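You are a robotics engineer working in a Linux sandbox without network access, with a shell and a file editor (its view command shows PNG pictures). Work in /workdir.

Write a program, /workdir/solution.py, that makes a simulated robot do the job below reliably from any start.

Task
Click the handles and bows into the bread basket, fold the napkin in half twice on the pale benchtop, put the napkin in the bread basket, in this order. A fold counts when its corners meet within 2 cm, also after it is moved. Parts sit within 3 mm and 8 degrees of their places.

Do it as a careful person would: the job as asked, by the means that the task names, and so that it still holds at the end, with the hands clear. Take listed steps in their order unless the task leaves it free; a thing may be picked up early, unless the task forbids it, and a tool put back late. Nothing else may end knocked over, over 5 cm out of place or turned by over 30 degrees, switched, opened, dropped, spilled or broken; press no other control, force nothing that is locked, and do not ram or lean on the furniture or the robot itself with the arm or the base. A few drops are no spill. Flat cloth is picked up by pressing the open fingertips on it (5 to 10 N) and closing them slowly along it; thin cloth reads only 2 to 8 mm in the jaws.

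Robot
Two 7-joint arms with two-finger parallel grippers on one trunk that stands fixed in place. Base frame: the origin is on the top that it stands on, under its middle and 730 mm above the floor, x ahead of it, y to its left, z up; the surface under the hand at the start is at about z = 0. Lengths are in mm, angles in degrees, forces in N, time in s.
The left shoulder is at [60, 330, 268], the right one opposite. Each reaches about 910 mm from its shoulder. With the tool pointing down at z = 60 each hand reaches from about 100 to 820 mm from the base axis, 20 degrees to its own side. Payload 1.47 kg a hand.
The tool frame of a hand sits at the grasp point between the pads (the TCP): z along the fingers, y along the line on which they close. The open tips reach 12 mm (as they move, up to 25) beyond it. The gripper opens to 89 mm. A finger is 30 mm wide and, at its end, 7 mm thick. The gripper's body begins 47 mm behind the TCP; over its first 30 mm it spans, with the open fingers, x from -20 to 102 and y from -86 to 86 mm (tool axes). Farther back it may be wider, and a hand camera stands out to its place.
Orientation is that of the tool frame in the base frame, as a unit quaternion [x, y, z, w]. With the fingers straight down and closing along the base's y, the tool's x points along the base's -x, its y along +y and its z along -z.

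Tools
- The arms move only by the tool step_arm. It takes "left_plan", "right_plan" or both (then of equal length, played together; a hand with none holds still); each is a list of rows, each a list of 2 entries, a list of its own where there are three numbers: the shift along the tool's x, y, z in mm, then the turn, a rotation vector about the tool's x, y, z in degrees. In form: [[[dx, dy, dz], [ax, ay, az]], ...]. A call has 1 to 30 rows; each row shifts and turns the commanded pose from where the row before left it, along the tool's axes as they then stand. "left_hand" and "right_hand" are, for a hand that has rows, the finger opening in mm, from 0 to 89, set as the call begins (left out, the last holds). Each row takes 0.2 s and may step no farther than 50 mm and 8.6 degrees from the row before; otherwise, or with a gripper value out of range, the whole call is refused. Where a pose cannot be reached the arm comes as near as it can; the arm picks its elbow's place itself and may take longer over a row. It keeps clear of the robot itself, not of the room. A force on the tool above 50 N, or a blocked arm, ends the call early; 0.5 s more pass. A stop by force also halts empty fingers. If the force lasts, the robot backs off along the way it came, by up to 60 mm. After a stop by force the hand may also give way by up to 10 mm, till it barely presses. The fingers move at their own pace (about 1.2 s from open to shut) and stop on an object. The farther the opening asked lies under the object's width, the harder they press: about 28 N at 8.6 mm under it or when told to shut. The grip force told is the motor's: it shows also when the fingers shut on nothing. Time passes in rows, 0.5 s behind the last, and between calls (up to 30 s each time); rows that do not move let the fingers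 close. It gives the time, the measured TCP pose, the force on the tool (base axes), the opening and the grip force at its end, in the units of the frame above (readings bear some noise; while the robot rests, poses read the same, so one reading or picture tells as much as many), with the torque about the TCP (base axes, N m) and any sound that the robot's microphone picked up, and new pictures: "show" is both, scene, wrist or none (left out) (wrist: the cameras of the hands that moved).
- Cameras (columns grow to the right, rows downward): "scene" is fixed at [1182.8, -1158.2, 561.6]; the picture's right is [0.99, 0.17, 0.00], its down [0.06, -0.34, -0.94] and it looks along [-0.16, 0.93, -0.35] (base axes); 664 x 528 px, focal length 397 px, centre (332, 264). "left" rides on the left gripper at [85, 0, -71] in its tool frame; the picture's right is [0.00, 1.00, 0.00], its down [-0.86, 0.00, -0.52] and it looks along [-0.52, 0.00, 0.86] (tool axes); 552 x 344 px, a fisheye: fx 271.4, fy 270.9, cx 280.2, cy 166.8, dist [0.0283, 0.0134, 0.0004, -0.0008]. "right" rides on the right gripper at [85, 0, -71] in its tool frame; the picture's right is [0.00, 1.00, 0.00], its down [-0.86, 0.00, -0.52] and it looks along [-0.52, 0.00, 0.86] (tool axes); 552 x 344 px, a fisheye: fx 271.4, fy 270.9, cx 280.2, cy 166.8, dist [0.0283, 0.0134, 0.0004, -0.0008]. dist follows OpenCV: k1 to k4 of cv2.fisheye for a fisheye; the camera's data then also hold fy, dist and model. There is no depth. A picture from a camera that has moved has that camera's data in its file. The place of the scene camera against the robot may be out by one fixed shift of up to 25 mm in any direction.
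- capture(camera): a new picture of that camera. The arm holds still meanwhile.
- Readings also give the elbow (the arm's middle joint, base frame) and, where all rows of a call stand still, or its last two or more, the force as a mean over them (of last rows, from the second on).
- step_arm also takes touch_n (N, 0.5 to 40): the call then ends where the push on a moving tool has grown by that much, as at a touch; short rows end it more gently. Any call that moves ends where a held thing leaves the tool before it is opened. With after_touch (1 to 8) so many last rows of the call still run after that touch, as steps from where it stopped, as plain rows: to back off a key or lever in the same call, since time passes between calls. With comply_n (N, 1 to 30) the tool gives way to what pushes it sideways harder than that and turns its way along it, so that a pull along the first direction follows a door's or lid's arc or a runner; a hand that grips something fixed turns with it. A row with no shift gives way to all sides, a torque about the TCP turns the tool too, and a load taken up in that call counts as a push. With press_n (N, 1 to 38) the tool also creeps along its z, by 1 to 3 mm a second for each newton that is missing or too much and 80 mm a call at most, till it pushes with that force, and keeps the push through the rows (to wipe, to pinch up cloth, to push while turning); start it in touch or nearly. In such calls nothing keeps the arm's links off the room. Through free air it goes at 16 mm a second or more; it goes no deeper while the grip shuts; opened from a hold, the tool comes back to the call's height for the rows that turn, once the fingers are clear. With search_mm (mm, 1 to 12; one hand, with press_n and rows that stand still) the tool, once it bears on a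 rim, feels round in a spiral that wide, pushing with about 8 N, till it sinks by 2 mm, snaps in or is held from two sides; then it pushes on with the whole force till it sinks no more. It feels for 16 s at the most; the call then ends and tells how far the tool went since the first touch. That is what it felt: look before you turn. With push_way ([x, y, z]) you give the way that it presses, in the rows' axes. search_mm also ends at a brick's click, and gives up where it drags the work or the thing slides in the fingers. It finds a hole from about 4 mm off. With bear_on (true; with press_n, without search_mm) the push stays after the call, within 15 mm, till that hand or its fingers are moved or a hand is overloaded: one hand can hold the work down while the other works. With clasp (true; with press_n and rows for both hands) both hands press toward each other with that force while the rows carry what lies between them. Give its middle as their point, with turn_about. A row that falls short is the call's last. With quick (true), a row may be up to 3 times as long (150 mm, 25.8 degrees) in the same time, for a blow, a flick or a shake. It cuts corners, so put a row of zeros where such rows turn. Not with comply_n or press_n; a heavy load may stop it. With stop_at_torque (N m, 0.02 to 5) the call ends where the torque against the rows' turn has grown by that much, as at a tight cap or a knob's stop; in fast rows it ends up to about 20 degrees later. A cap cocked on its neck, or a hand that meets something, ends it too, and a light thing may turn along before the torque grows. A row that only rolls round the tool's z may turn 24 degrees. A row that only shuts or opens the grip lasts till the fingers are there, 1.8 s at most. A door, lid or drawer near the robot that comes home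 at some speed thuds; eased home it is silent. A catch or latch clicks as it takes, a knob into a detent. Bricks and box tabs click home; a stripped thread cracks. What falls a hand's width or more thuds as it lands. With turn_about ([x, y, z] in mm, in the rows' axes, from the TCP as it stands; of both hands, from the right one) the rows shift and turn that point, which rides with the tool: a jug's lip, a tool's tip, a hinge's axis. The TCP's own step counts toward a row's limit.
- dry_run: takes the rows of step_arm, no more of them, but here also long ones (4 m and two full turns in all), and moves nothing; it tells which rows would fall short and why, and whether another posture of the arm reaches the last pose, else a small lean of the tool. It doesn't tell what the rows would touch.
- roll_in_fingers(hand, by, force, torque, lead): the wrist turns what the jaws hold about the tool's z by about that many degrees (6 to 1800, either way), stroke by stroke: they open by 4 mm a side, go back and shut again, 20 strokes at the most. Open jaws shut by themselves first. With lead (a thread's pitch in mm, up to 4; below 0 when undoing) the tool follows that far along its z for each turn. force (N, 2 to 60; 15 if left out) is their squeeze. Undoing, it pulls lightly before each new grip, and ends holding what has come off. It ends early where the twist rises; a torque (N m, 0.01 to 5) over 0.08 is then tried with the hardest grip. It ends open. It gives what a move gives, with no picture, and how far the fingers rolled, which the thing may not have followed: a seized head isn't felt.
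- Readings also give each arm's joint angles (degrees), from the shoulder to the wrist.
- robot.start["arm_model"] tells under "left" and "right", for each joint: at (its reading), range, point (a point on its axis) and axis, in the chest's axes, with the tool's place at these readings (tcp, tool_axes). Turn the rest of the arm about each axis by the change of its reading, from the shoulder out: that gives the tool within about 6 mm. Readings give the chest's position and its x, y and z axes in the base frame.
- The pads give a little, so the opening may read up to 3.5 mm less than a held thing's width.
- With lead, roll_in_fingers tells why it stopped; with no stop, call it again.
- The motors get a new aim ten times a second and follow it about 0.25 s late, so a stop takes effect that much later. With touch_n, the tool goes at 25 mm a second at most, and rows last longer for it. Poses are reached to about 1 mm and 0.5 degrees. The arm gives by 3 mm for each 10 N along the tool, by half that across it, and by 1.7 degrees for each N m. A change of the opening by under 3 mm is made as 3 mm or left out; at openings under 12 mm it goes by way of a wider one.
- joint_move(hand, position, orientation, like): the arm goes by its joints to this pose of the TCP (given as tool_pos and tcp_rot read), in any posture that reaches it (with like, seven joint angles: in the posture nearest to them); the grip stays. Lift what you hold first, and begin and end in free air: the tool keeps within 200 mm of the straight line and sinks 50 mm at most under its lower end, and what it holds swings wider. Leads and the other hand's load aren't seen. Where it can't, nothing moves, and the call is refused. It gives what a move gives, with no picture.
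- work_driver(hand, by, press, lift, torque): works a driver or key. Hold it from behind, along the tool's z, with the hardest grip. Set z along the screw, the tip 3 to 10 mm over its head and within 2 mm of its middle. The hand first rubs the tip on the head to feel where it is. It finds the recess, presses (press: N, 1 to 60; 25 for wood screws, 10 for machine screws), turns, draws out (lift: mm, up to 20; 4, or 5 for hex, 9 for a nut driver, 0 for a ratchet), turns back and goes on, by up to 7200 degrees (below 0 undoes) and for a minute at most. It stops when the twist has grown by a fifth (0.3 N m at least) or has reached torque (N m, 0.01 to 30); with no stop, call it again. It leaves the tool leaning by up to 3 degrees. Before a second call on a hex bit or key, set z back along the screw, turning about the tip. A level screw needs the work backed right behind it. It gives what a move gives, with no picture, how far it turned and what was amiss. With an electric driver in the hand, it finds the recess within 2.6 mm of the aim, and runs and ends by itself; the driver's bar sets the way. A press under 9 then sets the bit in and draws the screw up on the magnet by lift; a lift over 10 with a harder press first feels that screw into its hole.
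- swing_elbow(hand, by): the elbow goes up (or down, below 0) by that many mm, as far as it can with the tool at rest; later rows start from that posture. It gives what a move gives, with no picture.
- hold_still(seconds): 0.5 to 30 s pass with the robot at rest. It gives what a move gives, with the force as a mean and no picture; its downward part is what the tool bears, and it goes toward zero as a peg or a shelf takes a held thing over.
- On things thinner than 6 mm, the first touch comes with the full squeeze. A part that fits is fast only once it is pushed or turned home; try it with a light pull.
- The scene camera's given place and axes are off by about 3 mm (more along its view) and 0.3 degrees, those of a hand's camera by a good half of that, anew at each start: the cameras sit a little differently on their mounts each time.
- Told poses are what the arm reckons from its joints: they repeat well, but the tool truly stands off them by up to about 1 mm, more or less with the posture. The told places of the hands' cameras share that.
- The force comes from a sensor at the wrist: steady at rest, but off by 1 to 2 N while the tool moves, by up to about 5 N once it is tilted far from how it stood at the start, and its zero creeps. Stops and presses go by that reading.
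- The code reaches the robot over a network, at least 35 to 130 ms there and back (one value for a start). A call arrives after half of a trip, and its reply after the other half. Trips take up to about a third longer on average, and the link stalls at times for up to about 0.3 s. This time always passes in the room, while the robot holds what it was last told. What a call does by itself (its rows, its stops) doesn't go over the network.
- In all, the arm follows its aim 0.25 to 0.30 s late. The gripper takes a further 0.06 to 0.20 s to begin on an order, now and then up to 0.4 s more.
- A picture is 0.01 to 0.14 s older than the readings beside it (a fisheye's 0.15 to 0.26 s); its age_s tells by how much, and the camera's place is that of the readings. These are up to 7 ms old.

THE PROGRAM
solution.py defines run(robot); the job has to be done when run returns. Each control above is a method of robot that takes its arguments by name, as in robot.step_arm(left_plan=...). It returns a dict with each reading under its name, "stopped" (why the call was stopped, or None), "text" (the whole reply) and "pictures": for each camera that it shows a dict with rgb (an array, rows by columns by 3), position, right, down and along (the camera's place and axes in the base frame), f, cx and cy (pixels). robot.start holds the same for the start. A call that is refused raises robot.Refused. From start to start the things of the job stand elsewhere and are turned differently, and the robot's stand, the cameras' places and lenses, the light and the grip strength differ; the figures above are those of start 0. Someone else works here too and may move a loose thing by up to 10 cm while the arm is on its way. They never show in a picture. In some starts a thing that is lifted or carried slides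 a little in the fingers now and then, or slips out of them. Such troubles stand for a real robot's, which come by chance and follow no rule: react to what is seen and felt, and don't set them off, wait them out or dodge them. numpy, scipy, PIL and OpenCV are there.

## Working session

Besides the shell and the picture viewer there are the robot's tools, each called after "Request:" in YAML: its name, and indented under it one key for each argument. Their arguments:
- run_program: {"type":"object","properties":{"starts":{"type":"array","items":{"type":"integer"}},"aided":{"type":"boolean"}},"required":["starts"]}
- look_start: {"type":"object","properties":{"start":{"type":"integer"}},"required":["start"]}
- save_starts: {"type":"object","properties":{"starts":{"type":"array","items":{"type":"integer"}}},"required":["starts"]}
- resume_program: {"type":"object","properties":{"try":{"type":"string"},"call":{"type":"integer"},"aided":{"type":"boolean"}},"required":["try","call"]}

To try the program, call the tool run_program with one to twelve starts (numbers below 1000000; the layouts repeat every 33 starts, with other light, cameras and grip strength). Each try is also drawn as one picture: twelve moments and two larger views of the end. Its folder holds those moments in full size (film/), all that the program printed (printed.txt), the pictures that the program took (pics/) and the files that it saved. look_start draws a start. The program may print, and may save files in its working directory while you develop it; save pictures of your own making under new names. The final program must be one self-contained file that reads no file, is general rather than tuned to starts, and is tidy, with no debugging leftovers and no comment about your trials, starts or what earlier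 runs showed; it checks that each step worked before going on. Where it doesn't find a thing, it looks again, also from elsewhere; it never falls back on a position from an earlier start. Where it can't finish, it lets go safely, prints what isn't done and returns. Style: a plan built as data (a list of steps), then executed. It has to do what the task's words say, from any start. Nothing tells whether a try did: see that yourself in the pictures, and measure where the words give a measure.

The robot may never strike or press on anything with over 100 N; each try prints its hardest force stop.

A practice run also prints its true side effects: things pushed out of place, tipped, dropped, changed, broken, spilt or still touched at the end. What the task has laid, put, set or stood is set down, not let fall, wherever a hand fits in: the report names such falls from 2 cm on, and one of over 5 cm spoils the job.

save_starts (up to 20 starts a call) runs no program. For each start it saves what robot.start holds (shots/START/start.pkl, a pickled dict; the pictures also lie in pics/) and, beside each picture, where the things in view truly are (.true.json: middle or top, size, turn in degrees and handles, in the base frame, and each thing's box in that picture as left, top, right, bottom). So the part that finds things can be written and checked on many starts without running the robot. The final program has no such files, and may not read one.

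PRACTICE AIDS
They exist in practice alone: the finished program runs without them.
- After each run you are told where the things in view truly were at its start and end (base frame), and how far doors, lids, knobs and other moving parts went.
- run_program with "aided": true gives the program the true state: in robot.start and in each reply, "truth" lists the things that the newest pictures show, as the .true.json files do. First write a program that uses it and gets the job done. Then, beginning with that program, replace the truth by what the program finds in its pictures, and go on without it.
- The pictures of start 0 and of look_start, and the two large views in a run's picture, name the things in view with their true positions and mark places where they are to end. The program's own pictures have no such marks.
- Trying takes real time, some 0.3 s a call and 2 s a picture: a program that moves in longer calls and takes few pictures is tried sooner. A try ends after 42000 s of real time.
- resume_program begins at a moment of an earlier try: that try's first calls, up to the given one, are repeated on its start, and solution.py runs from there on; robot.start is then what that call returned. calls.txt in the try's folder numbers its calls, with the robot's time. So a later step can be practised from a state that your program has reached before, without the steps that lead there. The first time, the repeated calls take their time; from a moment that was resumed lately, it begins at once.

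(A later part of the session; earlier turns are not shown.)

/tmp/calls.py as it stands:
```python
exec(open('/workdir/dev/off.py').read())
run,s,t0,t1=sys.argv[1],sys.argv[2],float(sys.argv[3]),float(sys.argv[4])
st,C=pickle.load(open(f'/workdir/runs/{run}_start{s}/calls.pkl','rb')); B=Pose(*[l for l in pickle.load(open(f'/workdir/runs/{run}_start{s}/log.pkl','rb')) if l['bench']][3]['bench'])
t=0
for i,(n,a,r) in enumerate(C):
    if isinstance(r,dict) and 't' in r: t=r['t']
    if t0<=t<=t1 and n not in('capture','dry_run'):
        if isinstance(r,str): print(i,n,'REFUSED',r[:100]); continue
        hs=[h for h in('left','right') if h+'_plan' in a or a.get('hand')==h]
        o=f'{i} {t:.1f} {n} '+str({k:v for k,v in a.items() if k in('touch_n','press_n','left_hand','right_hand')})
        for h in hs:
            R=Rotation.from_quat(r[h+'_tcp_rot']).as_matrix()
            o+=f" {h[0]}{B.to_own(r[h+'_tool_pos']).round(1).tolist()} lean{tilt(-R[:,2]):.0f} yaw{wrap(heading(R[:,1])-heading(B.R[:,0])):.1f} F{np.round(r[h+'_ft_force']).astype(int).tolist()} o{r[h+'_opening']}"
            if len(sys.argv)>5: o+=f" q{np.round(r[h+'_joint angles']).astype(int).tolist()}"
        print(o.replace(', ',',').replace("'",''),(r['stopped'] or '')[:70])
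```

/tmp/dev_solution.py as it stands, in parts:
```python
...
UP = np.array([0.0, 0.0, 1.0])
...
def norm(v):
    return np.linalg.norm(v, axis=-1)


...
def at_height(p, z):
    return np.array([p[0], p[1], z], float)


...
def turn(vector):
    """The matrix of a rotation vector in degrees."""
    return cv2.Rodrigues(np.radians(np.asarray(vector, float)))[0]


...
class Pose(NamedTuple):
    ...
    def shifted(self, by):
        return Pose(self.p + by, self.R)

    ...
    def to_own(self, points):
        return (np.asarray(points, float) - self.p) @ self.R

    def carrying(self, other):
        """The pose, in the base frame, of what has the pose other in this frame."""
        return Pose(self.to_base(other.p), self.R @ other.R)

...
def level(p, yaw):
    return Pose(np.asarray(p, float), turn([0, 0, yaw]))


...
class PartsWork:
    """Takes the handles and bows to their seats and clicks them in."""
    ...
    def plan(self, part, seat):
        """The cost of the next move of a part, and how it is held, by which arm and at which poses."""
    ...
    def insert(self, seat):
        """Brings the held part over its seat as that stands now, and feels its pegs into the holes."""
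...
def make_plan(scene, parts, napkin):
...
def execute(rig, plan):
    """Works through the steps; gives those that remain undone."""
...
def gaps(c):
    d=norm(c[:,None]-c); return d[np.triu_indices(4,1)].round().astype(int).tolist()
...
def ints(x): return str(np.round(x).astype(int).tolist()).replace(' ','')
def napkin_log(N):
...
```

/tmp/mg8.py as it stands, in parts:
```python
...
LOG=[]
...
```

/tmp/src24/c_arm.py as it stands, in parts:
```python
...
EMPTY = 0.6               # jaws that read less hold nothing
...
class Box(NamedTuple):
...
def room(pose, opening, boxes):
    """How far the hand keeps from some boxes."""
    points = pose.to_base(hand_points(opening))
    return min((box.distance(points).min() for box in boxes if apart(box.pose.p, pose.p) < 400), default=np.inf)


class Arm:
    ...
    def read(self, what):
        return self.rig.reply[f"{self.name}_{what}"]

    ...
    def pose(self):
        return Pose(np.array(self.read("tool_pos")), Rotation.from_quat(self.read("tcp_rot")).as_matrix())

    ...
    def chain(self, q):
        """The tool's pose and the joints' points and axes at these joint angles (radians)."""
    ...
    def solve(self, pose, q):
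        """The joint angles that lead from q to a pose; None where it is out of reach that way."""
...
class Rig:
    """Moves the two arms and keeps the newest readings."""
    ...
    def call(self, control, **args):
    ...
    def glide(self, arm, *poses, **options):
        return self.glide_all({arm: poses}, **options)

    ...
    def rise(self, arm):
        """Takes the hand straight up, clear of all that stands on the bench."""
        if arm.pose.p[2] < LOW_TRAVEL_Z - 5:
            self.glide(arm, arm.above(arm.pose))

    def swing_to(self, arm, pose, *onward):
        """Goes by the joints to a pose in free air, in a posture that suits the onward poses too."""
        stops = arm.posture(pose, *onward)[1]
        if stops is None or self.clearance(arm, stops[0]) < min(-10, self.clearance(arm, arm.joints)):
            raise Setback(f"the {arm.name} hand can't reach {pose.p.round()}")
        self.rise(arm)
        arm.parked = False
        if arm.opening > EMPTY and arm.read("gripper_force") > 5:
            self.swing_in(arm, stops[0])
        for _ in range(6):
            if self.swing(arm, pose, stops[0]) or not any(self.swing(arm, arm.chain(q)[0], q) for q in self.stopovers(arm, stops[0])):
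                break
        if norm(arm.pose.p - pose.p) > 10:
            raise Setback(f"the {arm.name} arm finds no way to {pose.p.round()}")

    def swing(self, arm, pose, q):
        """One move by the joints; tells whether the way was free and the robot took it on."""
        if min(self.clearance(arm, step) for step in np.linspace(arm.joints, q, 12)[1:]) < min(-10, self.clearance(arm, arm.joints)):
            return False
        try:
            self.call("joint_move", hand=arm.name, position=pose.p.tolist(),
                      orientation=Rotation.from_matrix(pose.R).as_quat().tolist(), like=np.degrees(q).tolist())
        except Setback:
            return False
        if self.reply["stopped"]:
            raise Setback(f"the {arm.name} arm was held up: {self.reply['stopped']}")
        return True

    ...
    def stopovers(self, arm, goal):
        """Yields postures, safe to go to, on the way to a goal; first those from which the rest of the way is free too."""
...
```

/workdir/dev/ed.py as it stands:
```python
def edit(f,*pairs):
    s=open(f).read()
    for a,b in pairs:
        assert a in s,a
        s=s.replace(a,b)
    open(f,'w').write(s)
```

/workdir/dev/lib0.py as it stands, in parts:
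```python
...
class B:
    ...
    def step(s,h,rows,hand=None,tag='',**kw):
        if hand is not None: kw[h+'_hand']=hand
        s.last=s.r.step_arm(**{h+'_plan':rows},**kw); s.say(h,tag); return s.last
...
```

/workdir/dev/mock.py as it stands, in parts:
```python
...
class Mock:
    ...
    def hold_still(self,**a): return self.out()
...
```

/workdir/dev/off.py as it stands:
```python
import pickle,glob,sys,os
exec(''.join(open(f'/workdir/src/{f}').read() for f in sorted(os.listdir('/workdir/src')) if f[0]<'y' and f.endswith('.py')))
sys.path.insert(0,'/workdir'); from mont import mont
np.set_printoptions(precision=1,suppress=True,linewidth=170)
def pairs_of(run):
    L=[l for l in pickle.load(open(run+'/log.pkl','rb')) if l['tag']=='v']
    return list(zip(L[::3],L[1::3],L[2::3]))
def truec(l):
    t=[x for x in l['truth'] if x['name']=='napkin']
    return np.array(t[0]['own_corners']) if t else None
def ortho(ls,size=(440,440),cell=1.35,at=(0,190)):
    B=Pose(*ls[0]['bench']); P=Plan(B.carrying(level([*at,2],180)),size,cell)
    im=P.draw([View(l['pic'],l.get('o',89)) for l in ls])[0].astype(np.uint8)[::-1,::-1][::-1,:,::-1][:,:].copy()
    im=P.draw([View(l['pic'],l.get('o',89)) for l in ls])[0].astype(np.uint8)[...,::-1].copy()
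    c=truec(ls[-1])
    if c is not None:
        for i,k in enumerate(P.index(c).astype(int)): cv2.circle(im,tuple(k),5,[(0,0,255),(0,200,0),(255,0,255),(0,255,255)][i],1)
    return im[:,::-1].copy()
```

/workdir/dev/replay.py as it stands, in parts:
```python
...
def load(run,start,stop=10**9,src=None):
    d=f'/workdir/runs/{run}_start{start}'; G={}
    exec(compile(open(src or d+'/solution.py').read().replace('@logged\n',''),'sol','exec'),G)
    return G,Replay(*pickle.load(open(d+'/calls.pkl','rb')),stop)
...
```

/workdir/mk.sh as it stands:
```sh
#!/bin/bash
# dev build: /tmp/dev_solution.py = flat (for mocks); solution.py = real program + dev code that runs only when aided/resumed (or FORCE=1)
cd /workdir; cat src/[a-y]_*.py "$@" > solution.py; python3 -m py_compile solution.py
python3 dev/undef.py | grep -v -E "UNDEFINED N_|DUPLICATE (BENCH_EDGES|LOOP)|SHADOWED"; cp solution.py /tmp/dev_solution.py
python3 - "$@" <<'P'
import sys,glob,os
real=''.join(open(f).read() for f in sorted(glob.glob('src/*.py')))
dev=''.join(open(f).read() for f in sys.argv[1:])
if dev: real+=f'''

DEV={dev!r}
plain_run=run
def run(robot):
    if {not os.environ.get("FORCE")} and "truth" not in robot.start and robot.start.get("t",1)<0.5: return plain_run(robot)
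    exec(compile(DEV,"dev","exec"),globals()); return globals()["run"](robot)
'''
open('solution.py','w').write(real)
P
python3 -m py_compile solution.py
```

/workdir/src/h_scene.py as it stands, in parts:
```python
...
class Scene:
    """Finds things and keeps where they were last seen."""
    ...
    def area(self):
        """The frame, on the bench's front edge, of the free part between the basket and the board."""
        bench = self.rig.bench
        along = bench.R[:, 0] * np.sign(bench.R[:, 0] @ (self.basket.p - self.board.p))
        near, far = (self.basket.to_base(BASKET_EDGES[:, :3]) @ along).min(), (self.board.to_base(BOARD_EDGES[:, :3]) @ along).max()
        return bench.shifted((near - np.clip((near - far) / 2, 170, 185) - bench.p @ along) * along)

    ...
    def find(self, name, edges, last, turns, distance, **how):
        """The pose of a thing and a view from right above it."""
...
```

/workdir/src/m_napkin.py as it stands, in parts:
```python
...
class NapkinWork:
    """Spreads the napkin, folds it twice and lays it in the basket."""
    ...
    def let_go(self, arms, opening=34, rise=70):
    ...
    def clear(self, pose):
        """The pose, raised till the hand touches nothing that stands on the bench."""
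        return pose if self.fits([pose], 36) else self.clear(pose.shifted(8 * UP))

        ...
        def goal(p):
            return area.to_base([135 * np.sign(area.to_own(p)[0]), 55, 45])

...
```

```bash
cd /workdir; python3 - <<'P'
import sys; sys.path.insert(0,'dev')
from ed import edit
edit('src/c_arm.py',
("""            return False
        try:
            self.call("joint_move",""","""            return False
        rooms = [room(arm.chain(step)[0], round(arm.opening), self.boxes) for step in np.linspace(arm.joints, q, 24)]
        if min(rooms) < min(12, rooms[0], rooms[-1]):
            return False
        try:
            self.call("joint_move","""))
P
cat > /tmp/jm2.py <<'E'
exec(open('/workdir/dev/off.py').read())
import glob,time
runs=sys.argv[1:]
for d in sum([sorted(glob.glob(f'/workdir/runs/{r}_start*')) for r in runs],[]):
    try: st,C=pickle.load(open(d+'/calls.pkl','rb')); L=pickle.load(open(d+'/log.pkl','rb'))
    except Exception as e: continue
    B=Pose(*[l for l in L if l['bench']][3]['bench'])
    class Rb:
        start=st
        class Refused(Exception): pass
        n=0
        @staticmethod
        def joint_move(hand,position,orientation,like):
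            Rb.n+=1; r=dict(rig.reply); r[hand+'_tool_pos']=position; r[hand+'_tcp_rot']=orientation; r[hand+'_joint angles']=like; r['stopped']=None; r['text']=''; return r
    rig=Rig(Rb); rig.bench=B
    K=[(l['t'],t) for l in L for t in l['truth'] if t['name']=='bread basket' and 'centre' in t]
    prev=st; low=[]; tot=0
    for n,a,r in C:
        if isinstance(r,str) or 'left_joint angles' not in r: continue
        if n=='joint_move':
            tot+=1
            arm=rig.arms[a['hand']=='right']; q1=np.radians(a['like'])
            k=min(K,key=lambda x:abs(x[0]-r['t']) if x[0]<r['t'] else 1e5+x[0])[1]; k=level(at_height(k['centre'],0),k['yaw'])
            rig.boxes=[Box(k.carrying(level(turn([0,0,a_])@[117.5,0,23],a_)),(7.5,125,23)) for a_ in(0,90,180,270)]+[Box(k.carrying(level([x,0,73],0)),(7,47,28)) for x in(-117.5,117.5)]+[Box(k.carrying(level([0,117.5,54],0)),(95,11,9))]
            rig.reply=prev; pose=arm.chain(q1)[0]; Rb.n=0
            rooms=[room(arm.chain(step)[0],round(arm.opening),rig.boxes) for step in np.linspace(arm.joints,q1,24)]
            if min(rooms)<min(12,rooms[0],rooms[-1]):
                for _ in range(6):
                    if rig.swing(arm,pose,q1) or not any(rig.swing(arm,arm.chain(q)[0],q) for q in rig.stopovers(arm,q1)): break
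                low.append((round(r['t']),round(min(rooms)),Rb.n,'ok' if norm(arm.pose.p-pose.p)<10 else 'STUCK'))
        prev=r
    print(d[-12:],tot,low)
E
python3 /tmp/jm2.py 127 129 | cut -c1-300
```

```text
127_start101 170 []
127_start104 222 []
127_start105 222 [(1360, -7, 2, 'STUCK')]
127_start106 235 []
127_start108 202 []
127_start109 205 []
127_start112 187 []
127_start113 196 []
127_start116 194 [(1101, -6, 3, 'ok'), (1696, -6, 3, 'ok')]
127_start119 235 []
127_start160 280 []
127_start169 224 []
129_start101 41 []
129_start113 50 []
129_start116 55 [(540, -7, 3, 'ok')]
129_start118 45 []
129_start119 48 []
129_start121 35 [(378, -7, 3, 'ok')]
129_start128 39 []
129_start131 49 []
129_start136 48 []
129_start151 57 []
129_start152 46 []
129_start162 49 []
```

```bash
cd /workdir; python3 /tmp/calls.py 127 105 1350 1366 q | cut -c1-220; python3 /tmp/calls.py 129 121 370 380 q | cut -c1-220; grep -n "joint_move" runs/127_start105/calls.txt | awk '$0 ~ /136[0-1]/' | head -3 | cut -c1-600
```

```text
830 1352.2 step_arm {} l[193.0,240.2,115.9] lean0 yaw-89.7 F[0,0,0] o2.4 q[-31,65,100,138,-66,78,-118] r[-150.1,239.4,115.8] lean0 yaw90.0 F[0,1,1] o2.8 q[23,6,-12,130,2,44,54] 
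831 1353.8 step_arm {} l[192.5,286.9,83.1] lean0 yaw-89.7 F[0,0,0] o2.4 q[-20,64,94,136,-70,74,-111] r[-149.3,287.3,50.1] lean0 yaw90.0 F[0,1,1] o2.8 q[20,8,-13,141,3,31,50] 
832 1355.6 step_arm {left_hand: 45.0} l[192.7,287.1,82.8] lean0 yaw-89.7 F[0,1,0] o44.8 q[-20,64,93,136,-70,74,-111] 
833 1357.2 step_arm {} l[193.3,287.6,153.1] lean0 yaw-89.7 F[0,1,0] o44.8 q[-23,62,104,133,-60,81,-114] 
834 1360.5 joint_move {} l[52.0,58.1,326.9] lean18 yaw75.0 F[-1,0,0] o44.8 q[30,-4,2,110,10,58,-32] 
835 1361.5 step_arm {left_hand: 0.0} l[52.6,57.9,325.3] lean18 yaw74.9 F[-1,0,0] o0.0 q[30,-4,2,111,10,57,-32] 
837 1363.0 step_arm {left_hand: 0.0} l[79.4,155.0,326.4] lean18 yaw74.8 F[0,1,0] o0.0 q[34,-12,9,118,8,56,-20] 
839 1364.5 step_arm {left_hand: 0.0} l[104.5,251.9,325.6] lean18 yaw74.8 F[0,0,0] o0.0 q[38,-15,17,122,7,55,-8] 
199 370.6 step_arm {left_hand: 34.0,right_hand: 34.0} l[73.3,160.5,36.9] lean0 yaw-89.6 F[0,1,-1] o33.7 q[-104,22,101,160,-43,32,127] r[-66.4,159.9,37.0] lean0 yaw44.9 F[0,-1,0] o33.7 q[44,36,16,101,-14,45,-158] 
200 372.4 step_arm {} l[73.2,160.3,106.9] lean0 yaw-89.6 F[0,1,0] o33.7 q[-118,38,120,157,-42,53,127] r[-67.1,160.1,107.2] lean0 yaw44.9 F[0,0,0] o33.7 q[42,30,19,99,-11,54,-159] 
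201 373.9 step_arm {} l[133.8,159.7,149.8] lean0 yaw-89.6 F[0,0,0] o33.7 q[-127,47,124,153,-42,65,119] r[-127.0,160.6,150.0] lean0 yaw44.9 F[1,-1,0] o33.7 q[36,17,20,110,-7,55,-165] 
202 378.4 joint_move {} l[670.3,311.3,279.4] lean0 yaw-105.0 F[0,1,0] o33.7 q[-74,23,-2,78,1,79,0] 
826:826 1360.5 s joint_move
```

```bash
cd /workdir; python3 - <<'P'
import sys; sys.path.insert(0,'dev')
from ed import edit
edit('src/c_arm.py',
("""        rooms = [room(arm.chain(step)[0], round(arm.opening), self.boxes) for step in np.linspace(arm.joints, q, 24)]
        if min(rooms) < min(12, rooms[0], rooms[-1]):
            return False
""","""        if self.sags(arm, q):
            return False
"""),
("""    def swing(self, arm, pose, q):
""","""    def sags(self, arm, q):
        \"\"\"Whether the hand, going to a posture by the joints, would sink onto something on the bench.\"\"\"
        rooms = [room(arm.chain(step)[0], round(arm.opening), self.boxes) for step in np.linspace(arm.joints, q, 24)]
        return min(rooms) < min(12, rooms[0], rooms[-1])

    def swing(self, arm, pose, q):
"""),
("""        self.rise(arm)
        arm.parked = False
        if arm.opening > EMPTY""","""        self.rise(arm)
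        if self.sags(arm, stops[0]):
            self.glide(arm, arm.pose.shifted(100 * UP))
        arm.parked = False
        if arm.opening > EMPTY"""))
P
python3 - <<'P'
s=open('/tmp/jm2.py').read()
s=s.replace("                for _ in range(6):","""                P=arm.pose.shifted(100*UP); qq=arm.solve(P,arm.joints)
                if qq is not None: rig.reply=Rb.joint_move(arm.name,P.p.tolist(),Rotation.from_matrix(P.R).as_quat().tolist(),np.degrees(qq).tolist()); Rb.n=0
                for _ in range(6):""")
open('/tmp/jm2.py','w').write(s)
P
ls runs | sed 's/_start.*//' | sort -n | uniq -c | tail -22 | tr '\n' ' '; python3 /tmp/jm2.py 127 129 12[0-6] | grep -v '\[\]' | cut -c1-300
```

```text
      1 113       1 114       1 115      12 116       4 117      12 118      12 119       1 120      12 121       1 122       1 123       1 124      12 125      10 126      12 127       1 128      12 129       1 130       1 131       1 132       1 133       1 134 127_start105 222 [(1360, -7, 2, 'ok')]
127_start116 194 [(1101, -6, 2, 'ok'), (1696, -6, 2, 'ok')]
129_start116 55 [(540, -7, 2, 'ok')]
129_start121 35 [(378, -7, 2, 'ok')]
125_start103 101 [(439, 11, 1, 'ok')]
125_start136 105 [(308, 12, 1, 'ok')]
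/125_start99 71 [(172, -7, 2, 'ok')]
```

```bash
cd /workdir; cat > dev/ga.py <<'E'
WALL=[time.time()+3.75*3600]
_c4=Rig.call
def _wall(self,control,**a):
    if time.time()>WALL[0]: WALL[0]=1e12; raise TimeoutError('wall')
    return _c4(self,control,**a)
Rig.call=_wall
def truegap(rig):
    for l in LOG[::-1][:6]:
        t=find(l['truth'],'napkin')
        if t: return gaps(np.array(t[0]['own_corners']))
    return [-1]
@logged
def run(robot):
    global N_
    import traceback
    rig=Rig(robot); sc=Scene(rig); W=PartsWork(sc); N=N_=NapkinWork(sc); napkin_log(N); del N.lay; plan=make_plan(sc,W,N); LIMIT[0]=3400
    OUT['checks']=[]; w0=time.time(); first=[1]
    def checked(name,step):
        def check():
            n=len(LOG); ok=False
            try: step.check(); ok=True
            finally:
                g=truegap(rig); print('  '+name,sorted(g)[1] if name=='FOLD1' and len(g)>1 else max(g),ok,'t%.0f n%d wall%.0f'%(rig.reply['t'],len(LOG),time.time()-w0))
                OUT['checks'].append(dict(name=name,gap=max(g),gaps=g,ok=ok,loose=N.loose,yaw=sc.yaw,basket=tuple(sc.basket),wide=LOG[n:],close=[]))
        return step._replace(check=check)
    def traced(step):
        def work():
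            if first and step.goal.startswith('spread'):
                first.clear(); print('NAPKIN',rig.reply['t'],ints(rig.bench.to_own([a.base for a in rig.arms]+[sc.area.p,sc.basket.p])),'wall%.0f'%(time.time()-w0))
            TAG[0]='v'
            try: step.work()
            except (ValueError,IndexError): traceback.print_exc(file=sys.stdout); raise
        return step._replace(work=work)
    plan[7:]=[checked(n,s) for n,s in zip(('FOLD1','FOLD2','BASKET'),plan[7:])]
    undone=execute(rig,[traced(s) for s in plan]); print('LEFT',[s.goal for s in undone],rig.reply['t'])
    if undone:
        with contextlib.suppress(Setback): W.let_go()
E
cat /tmp/mg8.py; cat > solution.py <<'E'
import time
def run(robot):
    print(time.time(), time.strftime('%H:%M:%S'))
    for i in range(3): robot.capture(camera='left')
    r=robot.hold_still(seconds=10)
    print(time.time(), r['t'])
E
```

```text
import sys
exec(open('/workdir/dev/mocknap.py').read().split("for n in map")[0])
LOG=[]
exec(open('/workdir/dev/nlog.py').read())
for n in (4,5,28,0):
    m,rig,ts=mock(n); scene=Scene(rig); scene.board,scene.basket=ts.board,ts.basket; scene.racked=[]; scene.filled=SEATS; scene.mark(); print(rig.bench.to_own(scene.area.p))
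B=scene.area; N=NapkinWork(scene); rig.flip_cost=6; rig.truth=[]; napkin_log(N)
sq=B.carrying(level([-25,175,0],0)); N.cloth=Fake(sq,(306,306)); N.hem=tuple(Corner(sq.to_base([x,-153,0]),scene.yaw+a,0,1) for x,a in((153,135),(-153,45)))
stage('hem',lambda:N.hang_by_hem(N.hem),m); stage('fold1',N.fold_once,m)
N.cloth=Fake(B.carrying(level([8,98,0],0)),(316,160)); N.check_strip=lambda:None; m.grip=4
stage('fold2',N.fold_again,m)
N.cloth=Fake(B.carrying(level([0,98,0],0)),(160,160))
stage('peel',lambda:N.peel(N.loose_corners()),m)
```

```bash
cd /workdir; cp solution.py dev/clock.py; ./mk.sh dev/dbg.py dev/plog.py dev/plog2.py dev/ts.py dev/nlog.py dev/ga.py; (timeout 280 python3 dev/mocknap.py 0 4 14 17 18 20 | cut -c1-260 | tail -40) & (for n in 1 17; do timeout 130 python3 dev/mockparts.py $n | cut -c1-250 | tail -8; done); wait; ./mk.sh dev/clock.py
```

```text
checked
layout 0 [hold 274 [0, 0]]  hem ok c0 s40 [hold 262 [0, 0]]  fold1 ok c0 s42 [hold 284 [0, 0]]  unfold1 ok c0 s42 [front left [180, 0] 6.1] [front left [180, 0] 6.1]  fold2 ok c1 s63 loose -45 [hold 150 [90, 90]]  unfold2 ok c0 s43  basket ok c0 s60['right']  
layout 4 [hold 274 [0, -180]]  hem ok c0 s40 [hold 262 [0, -180]]  fold1 ok c0 s42 [hold 284 [0, -180]]  unfold1 ok c0 s42 [front right [255, 0] 7.4] [front right [255, 0] 7.4]  fold2 ok c3 s63 loose -135 [hold 150 [-90, 0]]  unfold2 ok c0 s42  basket ok c0 s6
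layout 14 [hold 274 [0, 0]]  hem ok c0 s40 [hold 262 [0, 0]]  fold1 ok c0 s42 [hold 284 [0, 0]]  unfold1 ok c0 s42 [front right [225, 0] 10.0] [front right [225, 0] 10.0]  fold2 ok c6 s63 loose -135 [hold 150 [-90, 0]]  unfold2 ok c0 s42  basket ok c0 s60['lef
layout 17 [hold 274 [-180, -180]]  hem ok c0 s40 [hold 262 [0, -180]]  fold1 ok c0 s42 [hold 284 [-180, -180]]  unfold1 ok c0 s42 [front left [180, -45] 8.6] [front left [180, -45] 8.6]  fold2 ok c3 s62 loose -45  unfold2 SETBACK no hand can take the napkin wh
layout 18 [hold 274 [0, -180]]  hem ok c0 s40 [hold 262 [0, -180]]  fold1 ok c0 s42 [hold 284 [0, -180]]  unfold1 ok c0 s42 [front right [240, 0] 8.0] [front right [240, 0] 8.0]  fold2 ok c4 s63 loose -135 [hold 150 [-90, 0]]  unfold2 ok c0 s42  basket ok c0 s
layout 20 [hold 274 [0, -180]]  hem ok c0 s40 [hold 262 [0, -180]]  fold1 ok c0 s42 [hold 284 [0, -180]]  unfold1 ok c0 s42 [front right [225, 0] 8.8] [front right [225, 0] 8.8]  fold2 ok c3 s63 loose -135 [hold 150 [-90, 0]]  unfold2 ok c0 s42  basket ok c0 s
  h r t0 l40 1;   h r t93 l-43 1;   b r t91 l-9 0;lay t78 z11 [-440.  370.];  b r t66 l-46 1;   b r t180 l-60 0;lay t90 z23 [-440.  370.];  b r t90 l-60 1; setback (click in the right bow): no loose bow is to be seen setback (click in the right bow):
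  h l t0 l0 1;   h l t93 l7 0;layh [-360.  250.    9.];  h l t93 l-43 1;   b l t0 l0 1;   b l t90 l-40 1; setback (click in the right bow): no loose bow is to be seen setback (click in the right bow): no loose bow is to be seen setback (click in the 
checked
```

Request:
run_program:
  starts: [101]
  aided: true

```text
start 101: the program ran to its end; ended at 11 s after 4 calls; force stops 0; side effects: none; picture: runs/135_start101/film.png
truly, at the start (base frame, mm): rope handle middle [731.0, -372.0, 44.0], turned 126.0 degrees; rope handle middle [702.0, -332.0, 44.0], turned 126.0 degrees; twine bow middle [543.0, -222.0, 19.0], turned 71.0 degrees; twine bow middle [665.0, -223.0, 25.0], turned 126.0 degrees; twine bow middle [607.0, -159.0, 11.0], turned -169.0 degrees; napkin middle [341.0, -246.0, 12.0], its own corners [[486.0, -210.0, 1.0], [416.0, -236.0, 1.0], [180.0, -270.0, 1.0], [381.0, -323.0, 1.0]], 30% lying open; pale benchtop top [276.0, -247.0, 0.0], turned 135.0 degrees; bread basket top [187.0, 103.0, 5.0], turned 135.0 degrees; wound flower pot middle [283.0, -657.0, 38.0], turned 135.0 degrees; handle board middle [666.0, -284.0, 11.0], turned 126.0 degrees; bread basket middle [187.0, 103.0, 23.0], turned 135.0 degrees; lantern foot middle [389.0, -764.0, 83.0], turned 135.0 degrees
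truly, at the end (base frame, mm): rope handle middle [731.0, -372.0, 44.0], turned 126.0 degrees; rope handle middle [702.0, -332.0, 44.0], turned 126.0 degrees; twine bow middle [543.0, -222.0, 19.0], turned 71.0 degrees; twine bow middle [665.0, -223.0, 25.0], turned 126.0 degrees; twine bow middle [607.0, -159.0, 11.0], turned -169.0 degrees; napkin middle [341.0, -246.0, 12.0], its own corners [[486.0, -210.0, 1.0], [416.0, -236.0, 1.0], [180.0, -270.0, 1.0], [381.0, -323.0, 1.0]], 30% lying open; pale benchtop top [276.0, -247.0, 0.0], turned 135.0 degrees; bread basket top [187.0, 103.0, 5.0], turned 135.0 degrees; wound flower pot middle [283.0, -657.0, 38.0], turned 135.0 degrees; handle board middle [666.0, -284.0, 11.0], turned 126.0 degrees; bread basket middle [187.0, 103.0, 23.0], turned 135.0 degrees; lantern foot middle [389.0, -764.0, 83.0], turned 135.0 degrees
1798988398.7317572 14:59:58
1798988407.8921368 10.8
```

```bash
cd /workdir; cat runs/135_start101/printed.txt; grep -n "bows\b" dev/mockparts.py | head -8 | cut -c1-260
```

```text
1798988398.7317572 14:59:58
1798988407.8921368 10.8
3:TB=pickle.load(open('/workdir/dev/truebows.pkl','rb'))
```

```bash
cd /workdir; python3 -c "
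import pickle;TB=pickle.load(open('dev/truebows.pkl','rb'));print({k:len(v) for k,v in TB.items()} if isinstance(TB,dict) else [len(v) for v in TB])" | cut -c1-400; ./mk.sh dev/dbg.py dev/plog.py dev/plog2.py dev/ts.py dev/nlog.py dev/ga.py; python3 - <<'P'
import pickle,sys,os
os.makedirs('/tmp/mk',exist_ok=True); os.chdir('/tmp/mk')
st,C=pickle.load(open('/workdir/runs/127_start113/calls.pkl','rb'))
class R:
    start=st
    class Refused(Exception): pass
    i=0
    def __getattr__(s,n):
        def f(**a):
            c=C[R.i]; R.i+=1
            if c[0]!=n or R.i>120: raise KeyboardInterrupt((R.i,n,c[0]))
            if isinstance(c[2],str): raise R.Refused(c[2])
            return c[2]
        return f
G={}; exec(open('/workdir/solution.py').read(),G)
try: G['run'](R())
except KeyboardInterrupt as e: print('stop',e)
print(open('log.txt').read()[:900])
P
df -h /workdir | tail -1; du -sh runs/127_start113
```

```text
{0: 3, 1: 3, 2: 3, 3: 3, 4: 3, 5: 3, 6: 3, 7: 3, 8: 3, 9: 3, 10: 3, 11: 3, 12: 3, 13: 3, 14: 3, 15: 3, 16: 3, 17: 3, 18: 3, 19: 3, 20: 3, 21: 3, 22: 3, 23: 3, 24: 3, 25: 3, 26: 3, 27: 3, 28: 3, 29: 3, 30: 3, 31: 3, 32: 3}
checked
stop (121, 'step_arm', 'step_arm')
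done: find the things on the bench
  107 take top r l0 hold [0,12] o 9.0  firm
    approach l-0 short 8.9 t0
   dabs 144 6 [0.5,0.2,8.8] [-0.6,-0.1,7.7] [-0.5,-1.4,7.2] [-1.9,-1.4,9.1] [0.5,-0.9,1.8] o 10.9 basket [-0.1,1.1]y-0.0
   pressed 25 148 True dz -0.8
done: click in the left handle
  173 take top r l0 hold [0,12] o 9.0  firm
    approach l0 short 8.7 t0
   dabs 202 3 [-0.7,-0.3,8.5] [0.7,0.4,8.8] [-1.0,0.1,8.7] o 10.9 basket [-0.1,1.4]y0.2
cpu 10

/dev/vda        252G   12G   70G  15% /
301M	runs/127_start113
```

```bash
cd /workdir; cut -c1-330 dev/mockparts.py | head -40
```

```text
exec(open('/workdir/dev/mock.py').read())
import sys
TB=pickle.load(open('/workdir/dev/truebows.pkl','rb'))
for n in map(int,sys.argv[1:]):
    m,rig,ts=mock(n); sc=Scene(rig); sc.board,sc.basket=ts.board,ts.basket; c=rig.bench.to_own(ts.napkin_at); sc.heap=Box(rig.bench.carrying(level([c[0],c[1],0],0)),(60,150,40)); sc.mark()
    world=[Pose(*b) for b in TB[n]]; W=PartsWork(sc)
    locate=lambda views,edges,*a:(ts.board if edges is BOARD_EDGES else ts.basket,0.7)
    bows_in=lambda views:list(world)
    W.measure=lambda:None; dark_spot=lambda v,p:(p,0.4)
    fallen=[lying(HANDLE,rig.bench.to_base([np.random.uniform(-550,150),np.random.uniform(260,380),0]),np.random.uniform(0,360),93).lifted_to(7.5)]; sc.racked=sc.racked[:1]; sc.find_racked=lambda **k:sc.find_board(**k)
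    while min(b.distance(fallen[0].p) for b in rig.boxes)<65: fallen[0]=lying(HANDLE,rig.bench.to_base([np.random.uniform(-550,150),np.random.uniform(60,380),0]),np.random.uniform(0,360),93).lifted_to(7.5)
    sc.find_fallen_handle=lambda *a:fallen[0]
    def take(parts,seat,**k):
        p=min([W.plan(q,seat) for q in parts],key=lambda o:o[0]); m.grip=p[1].width if p[1] else 0
        part=PartsWork.take(W,parts,seat); print(' ',seat.kind.name[0],W.arm.name[0],'t%.0f l%.0f'%(tilt(part.R[:,2]),tilt(-W.arm.pose.R[:,2])*np.sign(-W.arm.pose.R[2,0])),int(W.firm),end=';'); world[:]=[b for b in world if b is not part]; return part
    def release():
        b=W.arm.pose.carrying(W.held)
        if b.p[2]<40 and W.kind is HANDLE: print('layh',rig.bench.to_own(b.p).round(),end=';'); fallen[0]=lying(HANDLE,b.p,heading(b.R[:,0]),np.sign(b.R[2,1])*93).lifted_to(7.5)
        elif b.p[2]<40: print('lay t%.0f z%.0f'%(tilt(b.R[:,2]),b.p[2]),rig.bench.to_own(b.p)[:2].round(),end=';'); world.append(lying(TWINE_BOW,b.p,heading(np.cross(UP,b.R[:,2]))+180 if 0 else heading(b.R[:,0]),np.sign(b.R[2,1])*(180 if tilt(b.R[:,2])>110 else 90 if tilt(b.R[:,2])>80 else 66)))
        elif W.kind is HANDLE: rig.snapped=W.grip is BY_TOP
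        else: world.append(sc.basket.carrying(SEATS[len(sc.filled)].place))
        PartsWork.release(W)
    def press(arm,*p):
        PartsWork.press(W,arm,*p)
        if len(p)>1: rig.snapped=True; world.pop()
    def approach(arm,pose,back,beyond=0,**k):
        try: PartsWork.approach(W,arm,pose,back,**k)
        except Setback:
            print('AP',arm.name,rig.bench.to_own(pose.p).round(),round(tilt(-pose.R[:,2])),W.strain(arm,pose),arm.strain(arm.above(pose.shifted(20*back),pose),pose.shifted(20*back),pose)); raise
        return 0
    W.feel_in=lambda pose,seat:(approach(W.arm,pose,UP),setattr(rig,'snapped',W.kind is HANDLE)); W.approach=approach; W.press=press; W.take=take; W.release=release; t0=time.time()
    import io; o=io.StringIO()
    with contextlib.redirect_stdout(o): left=execute(rig,make_plan(W.scene,W,NapkinWork(W.scene))[1:6])
    print(' '.join(x.split('done:')[0] for x in o.getvalue().split('\n')),end=''); print(n,'left',len(left),'t %.0f'%m.s['t'],'calls',m.calls,'cpu %.0f'%(time.time()-t0))
```

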